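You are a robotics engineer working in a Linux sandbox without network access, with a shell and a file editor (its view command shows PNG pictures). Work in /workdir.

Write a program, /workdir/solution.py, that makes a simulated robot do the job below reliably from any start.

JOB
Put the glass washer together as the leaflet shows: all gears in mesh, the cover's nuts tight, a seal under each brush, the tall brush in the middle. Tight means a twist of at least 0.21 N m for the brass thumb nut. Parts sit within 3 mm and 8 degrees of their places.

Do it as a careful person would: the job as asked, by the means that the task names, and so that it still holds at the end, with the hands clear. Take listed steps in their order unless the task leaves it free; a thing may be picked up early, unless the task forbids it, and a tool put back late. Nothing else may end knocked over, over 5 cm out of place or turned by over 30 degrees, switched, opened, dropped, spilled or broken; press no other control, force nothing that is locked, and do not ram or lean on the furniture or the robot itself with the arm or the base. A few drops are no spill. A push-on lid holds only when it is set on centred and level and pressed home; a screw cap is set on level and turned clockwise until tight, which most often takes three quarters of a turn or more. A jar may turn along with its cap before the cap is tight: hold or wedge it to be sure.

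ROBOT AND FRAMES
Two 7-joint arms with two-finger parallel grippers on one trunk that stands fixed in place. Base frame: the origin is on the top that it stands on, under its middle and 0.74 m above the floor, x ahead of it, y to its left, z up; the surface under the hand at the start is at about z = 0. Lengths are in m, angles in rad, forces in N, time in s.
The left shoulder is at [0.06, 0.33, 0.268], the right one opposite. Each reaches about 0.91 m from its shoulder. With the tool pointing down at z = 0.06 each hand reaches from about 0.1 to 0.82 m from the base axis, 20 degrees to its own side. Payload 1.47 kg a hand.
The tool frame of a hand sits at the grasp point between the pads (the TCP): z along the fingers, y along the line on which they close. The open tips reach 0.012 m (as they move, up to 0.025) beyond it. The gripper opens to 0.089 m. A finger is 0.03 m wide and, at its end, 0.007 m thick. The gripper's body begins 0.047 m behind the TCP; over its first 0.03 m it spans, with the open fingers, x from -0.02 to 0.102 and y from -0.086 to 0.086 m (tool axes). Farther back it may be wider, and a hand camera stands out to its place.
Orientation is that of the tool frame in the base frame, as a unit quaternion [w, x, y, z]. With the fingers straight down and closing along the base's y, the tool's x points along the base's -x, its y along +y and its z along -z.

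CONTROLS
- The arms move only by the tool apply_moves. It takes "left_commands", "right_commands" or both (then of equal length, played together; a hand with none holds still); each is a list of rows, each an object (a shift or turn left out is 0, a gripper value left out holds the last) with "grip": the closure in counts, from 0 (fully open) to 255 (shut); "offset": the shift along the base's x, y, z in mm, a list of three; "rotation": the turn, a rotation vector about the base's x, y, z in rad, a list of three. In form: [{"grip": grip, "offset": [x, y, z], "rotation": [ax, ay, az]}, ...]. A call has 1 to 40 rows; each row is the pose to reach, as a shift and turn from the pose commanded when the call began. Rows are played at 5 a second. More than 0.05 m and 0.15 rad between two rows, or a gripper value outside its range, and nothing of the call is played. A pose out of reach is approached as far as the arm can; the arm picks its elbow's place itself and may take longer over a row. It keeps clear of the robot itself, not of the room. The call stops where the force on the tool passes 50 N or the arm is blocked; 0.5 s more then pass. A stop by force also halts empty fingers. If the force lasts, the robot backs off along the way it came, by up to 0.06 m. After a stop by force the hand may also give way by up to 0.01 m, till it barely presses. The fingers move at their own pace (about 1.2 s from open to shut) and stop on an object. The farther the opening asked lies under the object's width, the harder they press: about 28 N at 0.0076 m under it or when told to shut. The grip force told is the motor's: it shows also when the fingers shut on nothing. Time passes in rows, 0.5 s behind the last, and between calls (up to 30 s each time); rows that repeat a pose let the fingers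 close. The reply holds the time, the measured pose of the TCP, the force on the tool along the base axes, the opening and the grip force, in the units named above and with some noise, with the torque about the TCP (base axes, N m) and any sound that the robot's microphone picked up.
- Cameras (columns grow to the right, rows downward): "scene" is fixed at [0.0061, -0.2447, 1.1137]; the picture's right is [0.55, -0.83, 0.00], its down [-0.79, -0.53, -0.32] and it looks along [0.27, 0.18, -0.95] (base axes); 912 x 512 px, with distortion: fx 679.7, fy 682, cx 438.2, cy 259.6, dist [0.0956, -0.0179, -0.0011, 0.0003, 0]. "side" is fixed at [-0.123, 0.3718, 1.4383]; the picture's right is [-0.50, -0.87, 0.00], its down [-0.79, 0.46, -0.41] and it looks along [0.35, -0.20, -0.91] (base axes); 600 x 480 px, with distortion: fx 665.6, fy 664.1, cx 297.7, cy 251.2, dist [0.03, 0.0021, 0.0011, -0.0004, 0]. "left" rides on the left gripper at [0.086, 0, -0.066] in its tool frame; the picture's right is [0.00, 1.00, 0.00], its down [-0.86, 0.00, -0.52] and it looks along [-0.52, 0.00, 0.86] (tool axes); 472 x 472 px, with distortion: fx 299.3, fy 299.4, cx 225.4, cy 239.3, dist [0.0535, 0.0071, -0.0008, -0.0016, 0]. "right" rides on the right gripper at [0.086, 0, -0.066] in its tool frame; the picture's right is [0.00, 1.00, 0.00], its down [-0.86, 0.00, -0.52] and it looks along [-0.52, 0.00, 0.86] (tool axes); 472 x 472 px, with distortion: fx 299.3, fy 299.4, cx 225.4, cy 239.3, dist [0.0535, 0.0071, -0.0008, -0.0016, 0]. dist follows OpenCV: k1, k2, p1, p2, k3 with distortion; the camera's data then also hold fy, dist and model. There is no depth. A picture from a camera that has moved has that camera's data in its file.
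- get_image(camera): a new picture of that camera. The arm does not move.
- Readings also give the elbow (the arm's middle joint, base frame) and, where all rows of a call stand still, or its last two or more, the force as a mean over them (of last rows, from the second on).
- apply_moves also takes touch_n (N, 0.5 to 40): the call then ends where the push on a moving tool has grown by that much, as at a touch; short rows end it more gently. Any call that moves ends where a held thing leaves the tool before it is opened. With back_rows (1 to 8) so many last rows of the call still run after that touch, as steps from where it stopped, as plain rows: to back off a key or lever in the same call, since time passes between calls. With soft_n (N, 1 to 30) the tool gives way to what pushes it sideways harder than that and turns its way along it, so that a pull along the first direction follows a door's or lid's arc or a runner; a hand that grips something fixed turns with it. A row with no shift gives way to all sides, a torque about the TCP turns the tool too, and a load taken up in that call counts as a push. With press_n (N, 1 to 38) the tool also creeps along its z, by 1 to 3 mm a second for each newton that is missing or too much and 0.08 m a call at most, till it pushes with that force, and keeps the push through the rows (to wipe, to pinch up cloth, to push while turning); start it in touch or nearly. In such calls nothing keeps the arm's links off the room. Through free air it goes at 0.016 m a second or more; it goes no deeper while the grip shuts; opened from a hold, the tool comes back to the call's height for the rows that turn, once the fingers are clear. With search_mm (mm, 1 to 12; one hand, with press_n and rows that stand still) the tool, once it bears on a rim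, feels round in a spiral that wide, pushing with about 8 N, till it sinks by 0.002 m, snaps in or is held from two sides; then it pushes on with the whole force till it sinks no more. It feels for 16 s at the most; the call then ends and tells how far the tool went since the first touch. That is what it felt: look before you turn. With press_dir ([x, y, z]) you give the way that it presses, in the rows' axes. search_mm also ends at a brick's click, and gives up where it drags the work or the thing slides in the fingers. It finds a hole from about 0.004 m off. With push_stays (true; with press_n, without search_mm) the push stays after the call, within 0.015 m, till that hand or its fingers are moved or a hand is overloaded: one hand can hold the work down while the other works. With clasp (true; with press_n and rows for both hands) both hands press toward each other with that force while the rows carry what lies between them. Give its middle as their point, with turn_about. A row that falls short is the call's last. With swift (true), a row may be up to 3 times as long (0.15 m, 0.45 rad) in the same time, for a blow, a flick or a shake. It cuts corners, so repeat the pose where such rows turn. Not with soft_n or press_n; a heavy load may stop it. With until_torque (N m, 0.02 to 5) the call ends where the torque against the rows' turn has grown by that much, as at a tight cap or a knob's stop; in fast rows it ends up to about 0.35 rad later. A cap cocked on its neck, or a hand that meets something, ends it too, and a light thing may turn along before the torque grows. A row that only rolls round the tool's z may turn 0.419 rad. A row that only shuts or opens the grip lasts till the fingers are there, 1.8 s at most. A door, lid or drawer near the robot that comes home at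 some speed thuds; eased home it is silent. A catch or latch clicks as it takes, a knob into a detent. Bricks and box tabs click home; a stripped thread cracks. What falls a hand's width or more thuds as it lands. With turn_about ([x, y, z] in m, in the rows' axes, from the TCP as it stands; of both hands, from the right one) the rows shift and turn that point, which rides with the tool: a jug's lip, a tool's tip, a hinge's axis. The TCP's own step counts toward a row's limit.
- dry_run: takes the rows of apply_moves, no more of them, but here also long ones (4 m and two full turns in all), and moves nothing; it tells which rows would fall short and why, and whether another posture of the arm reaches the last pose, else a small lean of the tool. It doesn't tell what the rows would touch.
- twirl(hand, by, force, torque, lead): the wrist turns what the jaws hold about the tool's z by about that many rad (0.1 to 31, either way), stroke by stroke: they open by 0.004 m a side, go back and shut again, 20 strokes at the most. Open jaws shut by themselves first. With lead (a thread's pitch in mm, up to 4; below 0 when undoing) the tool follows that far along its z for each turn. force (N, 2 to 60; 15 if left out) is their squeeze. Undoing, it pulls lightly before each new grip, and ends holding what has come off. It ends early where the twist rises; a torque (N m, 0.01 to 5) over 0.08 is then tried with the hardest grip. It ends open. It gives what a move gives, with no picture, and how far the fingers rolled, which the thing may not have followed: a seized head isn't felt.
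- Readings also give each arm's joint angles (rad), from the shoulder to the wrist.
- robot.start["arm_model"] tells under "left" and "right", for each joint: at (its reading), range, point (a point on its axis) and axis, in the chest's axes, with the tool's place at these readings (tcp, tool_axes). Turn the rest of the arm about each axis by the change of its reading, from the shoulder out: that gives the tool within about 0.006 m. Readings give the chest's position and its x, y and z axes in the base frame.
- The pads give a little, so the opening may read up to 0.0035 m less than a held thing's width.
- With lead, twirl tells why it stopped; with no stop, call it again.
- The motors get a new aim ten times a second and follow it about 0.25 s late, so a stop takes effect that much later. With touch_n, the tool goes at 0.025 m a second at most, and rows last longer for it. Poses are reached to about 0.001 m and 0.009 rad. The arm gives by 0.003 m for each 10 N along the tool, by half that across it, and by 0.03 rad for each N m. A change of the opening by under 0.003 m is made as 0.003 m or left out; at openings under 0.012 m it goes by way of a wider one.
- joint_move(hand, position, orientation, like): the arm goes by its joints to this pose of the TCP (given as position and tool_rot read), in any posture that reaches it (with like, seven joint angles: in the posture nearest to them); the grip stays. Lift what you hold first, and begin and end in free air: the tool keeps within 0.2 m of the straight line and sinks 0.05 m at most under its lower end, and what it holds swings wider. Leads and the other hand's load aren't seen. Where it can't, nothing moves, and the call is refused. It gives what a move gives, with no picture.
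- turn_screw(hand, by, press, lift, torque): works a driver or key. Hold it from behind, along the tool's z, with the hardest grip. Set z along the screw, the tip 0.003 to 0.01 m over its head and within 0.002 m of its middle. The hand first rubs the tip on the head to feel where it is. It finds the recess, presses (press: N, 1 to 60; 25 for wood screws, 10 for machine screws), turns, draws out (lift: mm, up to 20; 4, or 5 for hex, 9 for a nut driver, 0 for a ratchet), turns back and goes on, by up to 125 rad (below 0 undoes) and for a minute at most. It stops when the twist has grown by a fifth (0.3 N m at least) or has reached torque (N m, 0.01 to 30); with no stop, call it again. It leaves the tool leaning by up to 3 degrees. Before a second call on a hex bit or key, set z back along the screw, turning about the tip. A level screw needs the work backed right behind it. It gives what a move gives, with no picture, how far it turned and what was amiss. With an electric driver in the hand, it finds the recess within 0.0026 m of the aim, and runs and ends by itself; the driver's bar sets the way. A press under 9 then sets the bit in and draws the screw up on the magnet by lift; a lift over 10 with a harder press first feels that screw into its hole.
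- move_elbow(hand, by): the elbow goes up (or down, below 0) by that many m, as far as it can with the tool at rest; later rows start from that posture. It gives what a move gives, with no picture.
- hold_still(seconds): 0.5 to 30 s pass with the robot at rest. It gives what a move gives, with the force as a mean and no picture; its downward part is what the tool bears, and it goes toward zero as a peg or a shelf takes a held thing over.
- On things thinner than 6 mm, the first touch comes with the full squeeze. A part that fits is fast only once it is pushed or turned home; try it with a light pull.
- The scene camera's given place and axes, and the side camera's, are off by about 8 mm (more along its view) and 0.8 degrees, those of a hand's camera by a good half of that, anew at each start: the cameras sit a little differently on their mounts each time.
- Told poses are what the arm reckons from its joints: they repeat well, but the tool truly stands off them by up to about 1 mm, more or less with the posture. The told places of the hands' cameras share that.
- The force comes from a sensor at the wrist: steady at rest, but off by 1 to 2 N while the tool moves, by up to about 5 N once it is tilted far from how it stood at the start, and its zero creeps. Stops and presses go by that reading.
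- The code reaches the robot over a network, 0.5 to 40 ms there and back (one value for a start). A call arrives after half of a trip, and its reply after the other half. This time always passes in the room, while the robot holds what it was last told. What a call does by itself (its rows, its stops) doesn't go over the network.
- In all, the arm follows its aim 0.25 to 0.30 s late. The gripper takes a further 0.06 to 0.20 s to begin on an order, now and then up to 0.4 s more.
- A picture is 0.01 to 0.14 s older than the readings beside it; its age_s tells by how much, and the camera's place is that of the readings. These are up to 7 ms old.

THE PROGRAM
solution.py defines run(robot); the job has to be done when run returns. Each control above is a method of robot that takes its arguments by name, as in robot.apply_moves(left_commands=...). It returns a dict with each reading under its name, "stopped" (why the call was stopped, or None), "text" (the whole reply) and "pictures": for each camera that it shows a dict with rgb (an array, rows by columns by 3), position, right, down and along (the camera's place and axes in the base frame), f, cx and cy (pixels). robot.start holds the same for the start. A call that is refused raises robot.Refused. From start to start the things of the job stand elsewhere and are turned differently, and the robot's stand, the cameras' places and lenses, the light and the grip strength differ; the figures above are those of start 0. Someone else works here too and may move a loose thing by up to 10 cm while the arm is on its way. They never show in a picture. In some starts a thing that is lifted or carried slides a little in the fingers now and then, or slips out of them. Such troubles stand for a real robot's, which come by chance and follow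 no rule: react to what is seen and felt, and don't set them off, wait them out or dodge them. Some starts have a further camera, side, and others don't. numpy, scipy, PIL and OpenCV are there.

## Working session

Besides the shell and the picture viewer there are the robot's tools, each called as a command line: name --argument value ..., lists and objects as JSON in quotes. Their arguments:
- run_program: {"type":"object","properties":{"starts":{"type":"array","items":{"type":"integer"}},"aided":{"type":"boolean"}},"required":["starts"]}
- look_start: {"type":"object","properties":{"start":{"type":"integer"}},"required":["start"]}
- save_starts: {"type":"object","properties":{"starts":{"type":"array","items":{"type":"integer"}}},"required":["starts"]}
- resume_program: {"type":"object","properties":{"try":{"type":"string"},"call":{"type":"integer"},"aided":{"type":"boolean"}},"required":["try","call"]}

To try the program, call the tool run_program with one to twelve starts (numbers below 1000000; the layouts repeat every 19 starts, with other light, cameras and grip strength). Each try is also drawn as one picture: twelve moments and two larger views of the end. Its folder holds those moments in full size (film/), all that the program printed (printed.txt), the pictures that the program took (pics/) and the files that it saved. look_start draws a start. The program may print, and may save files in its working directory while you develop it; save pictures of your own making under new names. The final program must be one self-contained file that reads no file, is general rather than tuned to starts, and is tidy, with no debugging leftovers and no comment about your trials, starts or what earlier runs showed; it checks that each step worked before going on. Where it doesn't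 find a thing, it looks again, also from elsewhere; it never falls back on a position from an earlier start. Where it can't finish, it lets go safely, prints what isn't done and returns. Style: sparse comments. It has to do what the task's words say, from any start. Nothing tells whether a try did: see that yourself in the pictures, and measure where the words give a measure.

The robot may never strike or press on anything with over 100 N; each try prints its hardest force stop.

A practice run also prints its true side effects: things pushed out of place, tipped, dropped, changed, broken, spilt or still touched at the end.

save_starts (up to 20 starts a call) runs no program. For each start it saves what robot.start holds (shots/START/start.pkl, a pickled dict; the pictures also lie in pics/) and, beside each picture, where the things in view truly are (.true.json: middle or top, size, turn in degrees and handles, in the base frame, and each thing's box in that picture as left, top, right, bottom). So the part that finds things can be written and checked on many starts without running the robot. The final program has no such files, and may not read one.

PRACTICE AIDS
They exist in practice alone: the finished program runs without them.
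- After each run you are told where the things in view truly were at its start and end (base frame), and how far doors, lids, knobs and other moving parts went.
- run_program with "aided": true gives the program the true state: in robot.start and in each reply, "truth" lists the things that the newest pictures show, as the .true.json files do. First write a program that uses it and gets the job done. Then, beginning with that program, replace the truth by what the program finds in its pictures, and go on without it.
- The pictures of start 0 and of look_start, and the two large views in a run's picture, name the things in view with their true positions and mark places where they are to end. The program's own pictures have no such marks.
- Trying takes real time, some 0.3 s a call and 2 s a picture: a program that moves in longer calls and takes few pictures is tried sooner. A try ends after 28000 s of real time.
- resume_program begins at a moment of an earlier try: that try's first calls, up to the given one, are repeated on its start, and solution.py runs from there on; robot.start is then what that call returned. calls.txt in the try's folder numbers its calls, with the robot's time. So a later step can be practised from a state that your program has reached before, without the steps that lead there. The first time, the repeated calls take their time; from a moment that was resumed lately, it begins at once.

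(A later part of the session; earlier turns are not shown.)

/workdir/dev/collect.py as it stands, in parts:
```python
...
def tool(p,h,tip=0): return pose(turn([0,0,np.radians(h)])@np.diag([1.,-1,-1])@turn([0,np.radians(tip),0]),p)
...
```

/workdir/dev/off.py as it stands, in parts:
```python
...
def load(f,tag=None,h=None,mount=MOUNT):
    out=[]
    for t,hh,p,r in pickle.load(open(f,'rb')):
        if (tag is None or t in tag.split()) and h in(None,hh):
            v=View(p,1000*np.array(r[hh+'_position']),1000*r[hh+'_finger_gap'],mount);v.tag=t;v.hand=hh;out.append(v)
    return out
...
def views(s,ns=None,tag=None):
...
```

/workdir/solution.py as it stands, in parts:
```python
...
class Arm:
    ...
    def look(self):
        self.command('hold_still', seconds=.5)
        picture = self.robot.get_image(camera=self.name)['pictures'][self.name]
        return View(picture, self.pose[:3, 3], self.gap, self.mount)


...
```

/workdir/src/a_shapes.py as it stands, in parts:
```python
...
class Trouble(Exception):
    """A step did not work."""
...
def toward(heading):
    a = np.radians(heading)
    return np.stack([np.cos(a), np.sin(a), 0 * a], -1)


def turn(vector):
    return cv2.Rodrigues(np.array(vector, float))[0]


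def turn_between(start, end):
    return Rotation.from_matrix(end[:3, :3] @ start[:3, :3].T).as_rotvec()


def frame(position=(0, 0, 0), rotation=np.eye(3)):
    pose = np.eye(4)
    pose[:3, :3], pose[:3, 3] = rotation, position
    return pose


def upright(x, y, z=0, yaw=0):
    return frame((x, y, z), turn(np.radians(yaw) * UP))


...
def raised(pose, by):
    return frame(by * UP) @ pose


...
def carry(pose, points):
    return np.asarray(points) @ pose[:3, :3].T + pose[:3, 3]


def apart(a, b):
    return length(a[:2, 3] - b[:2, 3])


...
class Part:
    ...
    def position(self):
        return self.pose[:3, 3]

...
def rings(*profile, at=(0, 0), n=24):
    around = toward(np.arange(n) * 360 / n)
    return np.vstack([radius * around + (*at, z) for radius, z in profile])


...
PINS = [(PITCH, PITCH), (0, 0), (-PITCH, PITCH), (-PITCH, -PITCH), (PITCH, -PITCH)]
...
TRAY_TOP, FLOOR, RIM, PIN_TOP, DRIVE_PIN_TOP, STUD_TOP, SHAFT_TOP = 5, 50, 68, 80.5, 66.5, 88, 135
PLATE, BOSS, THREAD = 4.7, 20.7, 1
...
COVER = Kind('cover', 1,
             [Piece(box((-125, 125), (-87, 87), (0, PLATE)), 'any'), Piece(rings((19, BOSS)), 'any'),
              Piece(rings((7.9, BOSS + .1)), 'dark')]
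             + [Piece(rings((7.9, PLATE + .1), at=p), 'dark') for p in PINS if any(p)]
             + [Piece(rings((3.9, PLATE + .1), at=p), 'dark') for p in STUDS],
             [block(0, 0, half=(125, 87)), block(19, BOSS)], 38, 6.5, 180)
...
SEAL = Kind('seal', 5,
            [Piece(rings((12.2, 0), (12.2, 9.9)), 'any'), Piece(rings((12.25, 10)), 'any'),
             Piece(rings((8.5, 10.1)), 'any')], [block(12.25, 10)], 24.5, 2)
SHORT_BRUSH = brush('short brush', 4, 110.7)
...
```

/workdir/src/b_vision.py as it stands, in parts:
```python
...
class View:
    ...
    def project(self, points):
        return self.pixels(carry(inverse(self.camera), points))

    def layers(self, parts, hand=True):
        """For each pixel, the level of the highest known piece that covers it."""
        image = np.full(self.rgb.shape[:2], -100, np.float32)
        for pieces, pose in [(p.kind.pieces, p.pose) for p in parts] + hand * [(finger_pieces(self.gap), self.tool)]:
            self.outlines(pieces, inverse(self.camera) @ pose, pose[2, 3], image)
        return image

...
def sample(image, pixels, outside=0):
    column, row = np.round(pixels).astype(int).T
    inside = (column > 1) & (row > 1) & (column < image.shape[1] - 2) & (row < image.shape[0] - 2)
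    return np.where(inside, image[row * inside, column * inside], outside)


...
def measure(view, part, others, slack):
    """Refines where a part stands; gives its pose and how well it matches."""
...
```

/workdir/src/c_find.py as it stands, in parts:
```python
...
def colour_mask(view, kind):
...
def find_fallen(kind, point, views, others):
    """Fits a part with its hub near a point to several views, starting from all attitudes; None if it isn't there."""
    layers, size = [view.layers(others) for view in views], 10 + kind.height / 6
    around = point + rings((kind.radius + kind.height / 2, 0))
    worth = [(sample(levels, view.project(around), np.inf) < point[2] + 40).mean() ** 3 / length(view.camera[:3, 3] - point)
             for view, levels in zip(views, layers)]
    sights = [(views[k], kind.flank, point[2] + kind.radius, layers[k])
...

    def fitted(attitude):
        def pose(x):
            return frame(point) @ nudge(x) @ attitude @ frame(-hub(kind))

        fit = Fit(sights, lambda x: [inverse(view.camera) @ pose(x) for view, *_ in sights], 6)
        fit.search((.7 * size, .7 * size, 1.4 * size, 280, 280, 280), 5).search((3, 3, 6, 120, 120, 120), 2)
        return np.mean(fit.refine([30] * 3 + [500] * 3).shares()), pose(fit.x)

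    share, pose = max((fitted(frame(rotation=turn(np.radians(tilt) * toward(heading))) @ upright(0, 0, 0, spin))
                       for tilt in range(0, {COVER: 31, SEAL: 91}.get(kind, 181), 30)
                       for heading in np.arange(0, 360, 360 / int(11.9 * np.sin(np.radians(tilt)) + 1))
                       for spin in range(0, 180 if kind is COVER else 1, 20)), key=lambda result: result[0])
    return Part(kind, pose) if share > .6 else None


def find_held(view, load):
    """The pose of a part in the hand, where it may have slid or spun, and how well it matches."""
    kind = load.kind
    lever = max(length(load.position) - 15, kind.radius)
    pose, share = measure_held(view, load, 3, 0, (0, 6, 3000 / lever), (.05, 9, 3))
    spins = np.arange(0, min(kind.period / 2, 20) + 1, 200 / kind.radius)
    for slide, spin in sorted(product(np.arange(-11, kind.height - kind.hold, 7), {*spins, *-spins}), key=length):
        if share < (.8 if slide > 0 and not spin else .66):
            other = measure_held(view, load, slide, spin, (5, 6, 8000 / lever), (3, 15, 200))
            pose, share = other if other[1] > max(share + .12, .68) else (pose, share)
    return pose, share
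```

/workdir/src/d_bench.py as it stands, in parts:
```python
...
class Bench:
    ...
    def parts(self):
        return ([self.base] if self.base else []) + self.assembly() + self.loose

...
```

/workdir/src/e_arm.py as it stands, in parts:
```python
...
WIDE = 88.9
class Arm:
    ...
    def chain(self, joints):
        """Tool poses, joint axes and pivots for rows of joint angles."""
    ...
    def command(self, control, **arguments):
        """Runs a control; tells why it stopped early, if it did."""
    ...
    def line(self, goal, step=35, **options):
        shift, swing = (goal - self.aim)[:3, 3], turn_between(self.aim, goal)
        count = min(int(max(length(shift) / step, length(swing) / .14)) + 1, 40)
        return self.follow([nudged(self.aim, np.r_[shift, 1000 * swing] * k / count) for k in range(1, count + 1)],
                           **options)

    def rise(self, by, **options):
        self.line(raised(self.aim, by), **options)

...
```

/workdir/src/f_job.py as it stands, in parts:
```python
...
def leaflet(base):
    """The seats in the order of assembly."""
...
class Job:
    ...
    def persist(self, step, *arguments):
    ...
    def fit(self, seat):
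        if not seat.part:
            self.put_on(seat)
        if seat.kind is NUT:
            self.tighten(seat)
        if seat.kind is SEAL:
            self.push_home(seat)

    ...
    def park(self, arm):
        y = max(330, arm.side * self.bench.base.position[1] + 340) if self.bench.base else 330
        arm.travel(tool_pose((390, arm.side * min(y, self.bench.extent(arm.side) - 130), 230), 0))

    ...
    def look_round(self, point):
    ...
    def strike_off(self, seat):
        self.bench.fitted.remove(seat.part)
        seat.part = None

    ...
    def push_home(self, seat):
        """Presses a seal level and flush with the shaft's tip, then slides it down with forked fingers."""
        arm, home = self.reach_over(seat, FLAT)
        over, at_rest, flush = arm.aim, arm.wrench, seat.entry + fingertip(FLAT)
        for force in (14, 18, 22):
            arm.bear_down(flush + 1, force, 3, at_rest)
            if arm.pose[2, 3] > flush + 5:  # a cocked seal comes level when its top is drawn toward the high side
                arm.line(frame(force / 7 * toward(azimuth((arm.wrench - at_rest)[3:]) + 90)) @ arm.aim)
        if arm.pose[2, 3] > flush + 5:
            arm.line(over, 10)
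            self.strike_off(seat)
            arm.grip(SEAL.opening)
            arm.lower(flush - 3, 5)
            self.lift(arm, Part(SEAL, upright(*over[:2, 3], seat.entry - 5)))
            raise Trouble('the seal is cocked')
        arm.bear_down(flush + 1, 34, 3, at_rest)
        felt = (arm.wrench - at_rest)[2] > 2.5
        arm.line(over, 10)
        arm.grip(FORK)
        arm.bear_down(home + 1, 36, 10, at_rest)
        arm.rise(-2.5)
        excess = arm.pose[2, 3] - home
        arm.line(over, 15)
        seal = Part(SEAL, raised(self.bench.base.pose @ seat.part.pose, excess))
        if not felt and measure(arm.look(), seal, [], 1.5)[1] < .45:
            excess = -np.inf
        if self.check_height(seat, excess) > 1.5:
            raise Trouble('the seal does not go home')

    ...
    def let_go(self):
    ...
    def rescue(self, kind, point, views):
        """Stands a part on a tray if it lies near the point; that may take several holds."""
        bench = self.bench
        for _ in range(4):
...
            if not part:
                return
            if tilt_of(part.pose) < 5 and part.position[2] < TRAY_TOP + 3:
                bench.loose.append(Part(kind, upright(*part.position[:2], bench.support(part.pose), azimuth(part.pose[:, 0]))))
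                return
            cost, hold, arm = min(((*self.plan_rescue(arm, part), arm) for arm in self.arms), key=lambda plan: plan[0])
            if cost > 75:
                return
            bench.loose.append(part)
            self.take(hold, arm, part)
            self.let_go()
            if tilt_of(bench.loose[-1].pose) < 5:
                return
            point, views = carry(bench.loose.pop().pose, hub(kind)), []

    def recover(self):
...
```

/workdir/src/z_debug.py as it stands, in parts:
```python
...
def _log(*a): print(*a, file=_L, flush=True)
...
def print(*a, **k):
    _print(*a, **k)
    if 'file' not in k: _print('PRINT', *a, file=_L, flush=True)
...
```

View /tmp/a.png

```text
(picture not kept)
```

```bash
cd /workdir/dev; ./e <<'E'
sub('c_find.py',"layers[k]) for k in np.argsort(worth)[-4:]]","layers[k])\n              for k in np.argsort(worth)[-4:] if worth[k] >= .4 * sorted(worth)[-2]]")
sub('f_job.py',"            part = find_fallen(kind, point, views + self.look_round(point), bench.parts())\n","            views = views + self.look_round(point)\n            part = len(views) > 1 and find_fallen(kind, point, views, bench.parts())\n")
E
./py <<'E'
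yes=[];no=[]
for s in (112,113,115,117,119,121):
    V=views(s,tag='insert')
    for v in V.values():
        if v.load.kind not in (SEAL,SHORT_BRUSH): continue
        B=v.parts[0].pose
        for p in PINS:
            P=Part(SEAL,B@upright(*p,RIM+(PLATE if any(p) else BOSS)))
            O=[q for q in v.parts if apart(q.pose,P.pose)>5 or q.kind is SHORT_BRUSH]+[Part(v.load.kind,v.tool@v.load.pose)]
            if (sample(v.layers(O),v.project(P.points),999)<100).mean()<.95: continue
            (yes if any(q.kind is SEAL and apart(q.pose,P.pose)<4 for q in v.parts) else no).append(measure(v,P,[],1.5)[1])
print(np.sort(yes));print(np.sort(no))
E
cat > xr.py <<'E'

# experiment: real job with forced drops in mid-carry
_rng = np.random.default_rng(int(time.time() * 1e6) % 1000003)
def _drop_swing(arm, joints, fraction):
    n = int(np.clip(abs(joints - arm.joints).max() / .13, 8, 16))
    s = (1 - np.cos(np.linspace(0, np.pi, n + 1)[1:])) / 2
    poses = arm.chain(arm.joints + s[:, None] * (joints - arm.joints))[0]
    k = int(fraction * n); poses = poses[:k + 4]
    tip = 0 if arm.load.kind is COVER else _rng.uniform(.2, .6) if arm.load.kind.tall else _rng.uniform(.4, .9)
    poses = [raised(p, 10) @ frame(rotation=turn([0, min(tip, .2 * (i + 1)), 0])) for i, p in enumerate(poses)]
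    rows = [{'offset': (p - arm.aim)[:3, 3].tolist(), 'rotation': turn_between(arm.aim, p).tolist()} for p in poses]
    rows[k]['grip'] = 255 * (1 - (arm.load.kind.width + 7) / WIDE)
    _log('DROP', arm.load.kind.name, fraction, (poses[k] @ arm.load.pose)[:3, 3])
    name = arm.load.kind.name; arm.load = None
    if not arm.command('apply_moves', **{f'{arm.name}_commands': rows}, swift=True): arm.aim = poses[-1]
    raise Trouble('X ' + name)
_swing = Arm.swing; _D = {'on': None}
def _sw(arm, joints, goal, splits=2):
    if arm.load and _D['on'] is not None:
        f = _D['on']; _D['on'] = None; _drop_swing(arm, joints, f)
    _swing(arm, joints, goal, splits)
Arm.swing = _sw
_insert = Job.insert
def _ins(job, arm, seat):
    k = 19 - len(job.to_do)
    if k in _D['drops']: _D['drops'].remove(k); _D['on'] = _rng.uniform(.15, .7)
    if k in _D['cock']:
        _D['cock'].remove(k); place = _insert(job, arm, seat); arm.rise(2)
        arm.line(frame(2.3 * toward(_rng.uniform(0, 360))) @ arm.aim); _log('COCK'); return place
    return _insert(job, arm, seat)
Job.insert = _ins
def _run(robot):
    job = Job(robot); b = job.bench
    for step, arm in product((job.duck, job.park), job.arms): job.persist(step, arm)
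    job.persist(job.get_bearings)
    job.to_do = leaflet(b.base)
    x = b.base.position[0]; mode = 0 if x < 286 else 1 if x < 300 else 2
    _D['drops'], _D['cock'], skip = [([0, 2, 4, 5, 6], [], range(7, 19)), ([6, 7, 8, 12, 13], [9, 10], range(14, 19)), ([14, 16, 17, 18], [11], [0, 7, 8])][mode]
    _log('MODE', mode)
    while job.to_do:
        for attempt in range(0 if 19 - len(job.to_do) in skip else 3):
            try:
                if attempt: job.recover()
                job.fit(job.to_do[0]); break
            except Trouble as t:
                print(19 - len(job.to_do), str(t)[:60])
                if attempt == 2: job.let_go()
        job.to_do.pop(0)
    job.park(job.busy)
E
cd ..; python dev/build.py dev/xr.py
```

```text
[0.51 0.51 0.51 0.56 0.57 0.57 0.58 0.59 0.6  0.6  0.61 0.62 0.62 0.62 0.63 0.63 0.63 0.64 0.64 0.64 0.65 0.65 0.65 0.66 0.66 0.67 0.68 0.68 0.69 0.69 0.69 0.69 0.69 0.69 0.7  0.7  0.71
 0.71 0.71 0.72 0.72 0.72 0.72 0.72 0.72 0.72 0.72 0.73 0.73 0.73 0.73 0.74 0.75 0.75 0.75 0.75 0.76 0.76 0.76 0.76 0.76 0.77 0.77 0.77 0.78 0.78 0.78 0.78 0.79 0.8  0.81 0.81 0.81 0.82]
[0.32 0.34 0.35 0.36 0.37 0.37 0.39 0.39 0.39 0.39 0.4  0.4  0.41 0.42 0.42 0.42 0.42 0.43 0.43 0.43 0.43 0.43 0.43 0.43 0.44 0.44 0.44 0.44 0.44 0.44 0.45 0.45 0.45 0.46 0.46 0.46 0.46
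 0.46 0.46 0.46 0.46 0.47 0.47 0.48 0.48 0.49 0.49 0.49 0.49 0.49 0.49 0.49 0.49 0.5  0.5  0.5  0.5  0.5  0.51 0.51 0.51 0.51 0.51 0.52 0.52 0.52 0.53 0.53 0.53 0.54 0.54 0.54 0.54 0.54
 0.58 0.59 0.61]
1710 lines
```

```bash
cd /workdir/dev; ./py <<'E'
yes=[];no=[]
for s in (112,113,115,117,119,121):
    V=views(s,tag='insert')
    for v in V.values():
        if v.load.kind not in (SEAL,SHORT_BRUSH): continue
        B=v.parts[0].pose;M=colour_mask(v,SEAL)
        for p in PINS:
            P=Part(SEAL,B@upright(*p,RIM+(PLATE if any(p) else BOSS)))
            O=[q for q in v.parts if apart(q.pose,P.pose)>5 or q.kind is SHORT_BRUSH]+[Part(v.load.kind,v.tool@v.load.pose)]
            if (sample(v.layers(O),v.project(P.points),999)<100).mean()<.95: continue
            (yes if any(q.kind is SEAL and apart(q.pose,P.pose)<4 for q in v.parts) else no).append(sample(M,v.project(carry(P.pose,rings((10,9))))).mean())
print(np.sort(yes)[[0,1,2,5,10,30,-1]]);print(np.sort(no)[-5:])
E
```

```text
[0.33 0.46 0.5  0.67 0.67 0.71 0.79]
[0. 0. 0. 0. 0.]
```

```bash
cd /workdir/dev; ./e <<'E'
sub('f_job.py','''        seal = Part(SEAL, raised(self.bench.base.pose @ seat.part.pose, excess))
        if not felt and measure(arm.look(), seal, [], 1.5)[1] < .45:
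            excess = -np.inf
''','''        if not felt and not seal_shows(arm.look(), raised(self.bench.base.pose @ seat.part.pose, excess)):
            self.strike_off(seat)
            raise Trouble('the seal fell off its shaft')
''')
sub('c_find.py','''def find_held(''','''def seal_shows(view, pose):
    return sample(colour_mask(view, SEAL), view.project(carry(pose, rings((10, 9))))).mean() > .4


def find_held(''')
E
cd ..; python dev/build.py dev/xr.py
```

```text
1714 lines
```

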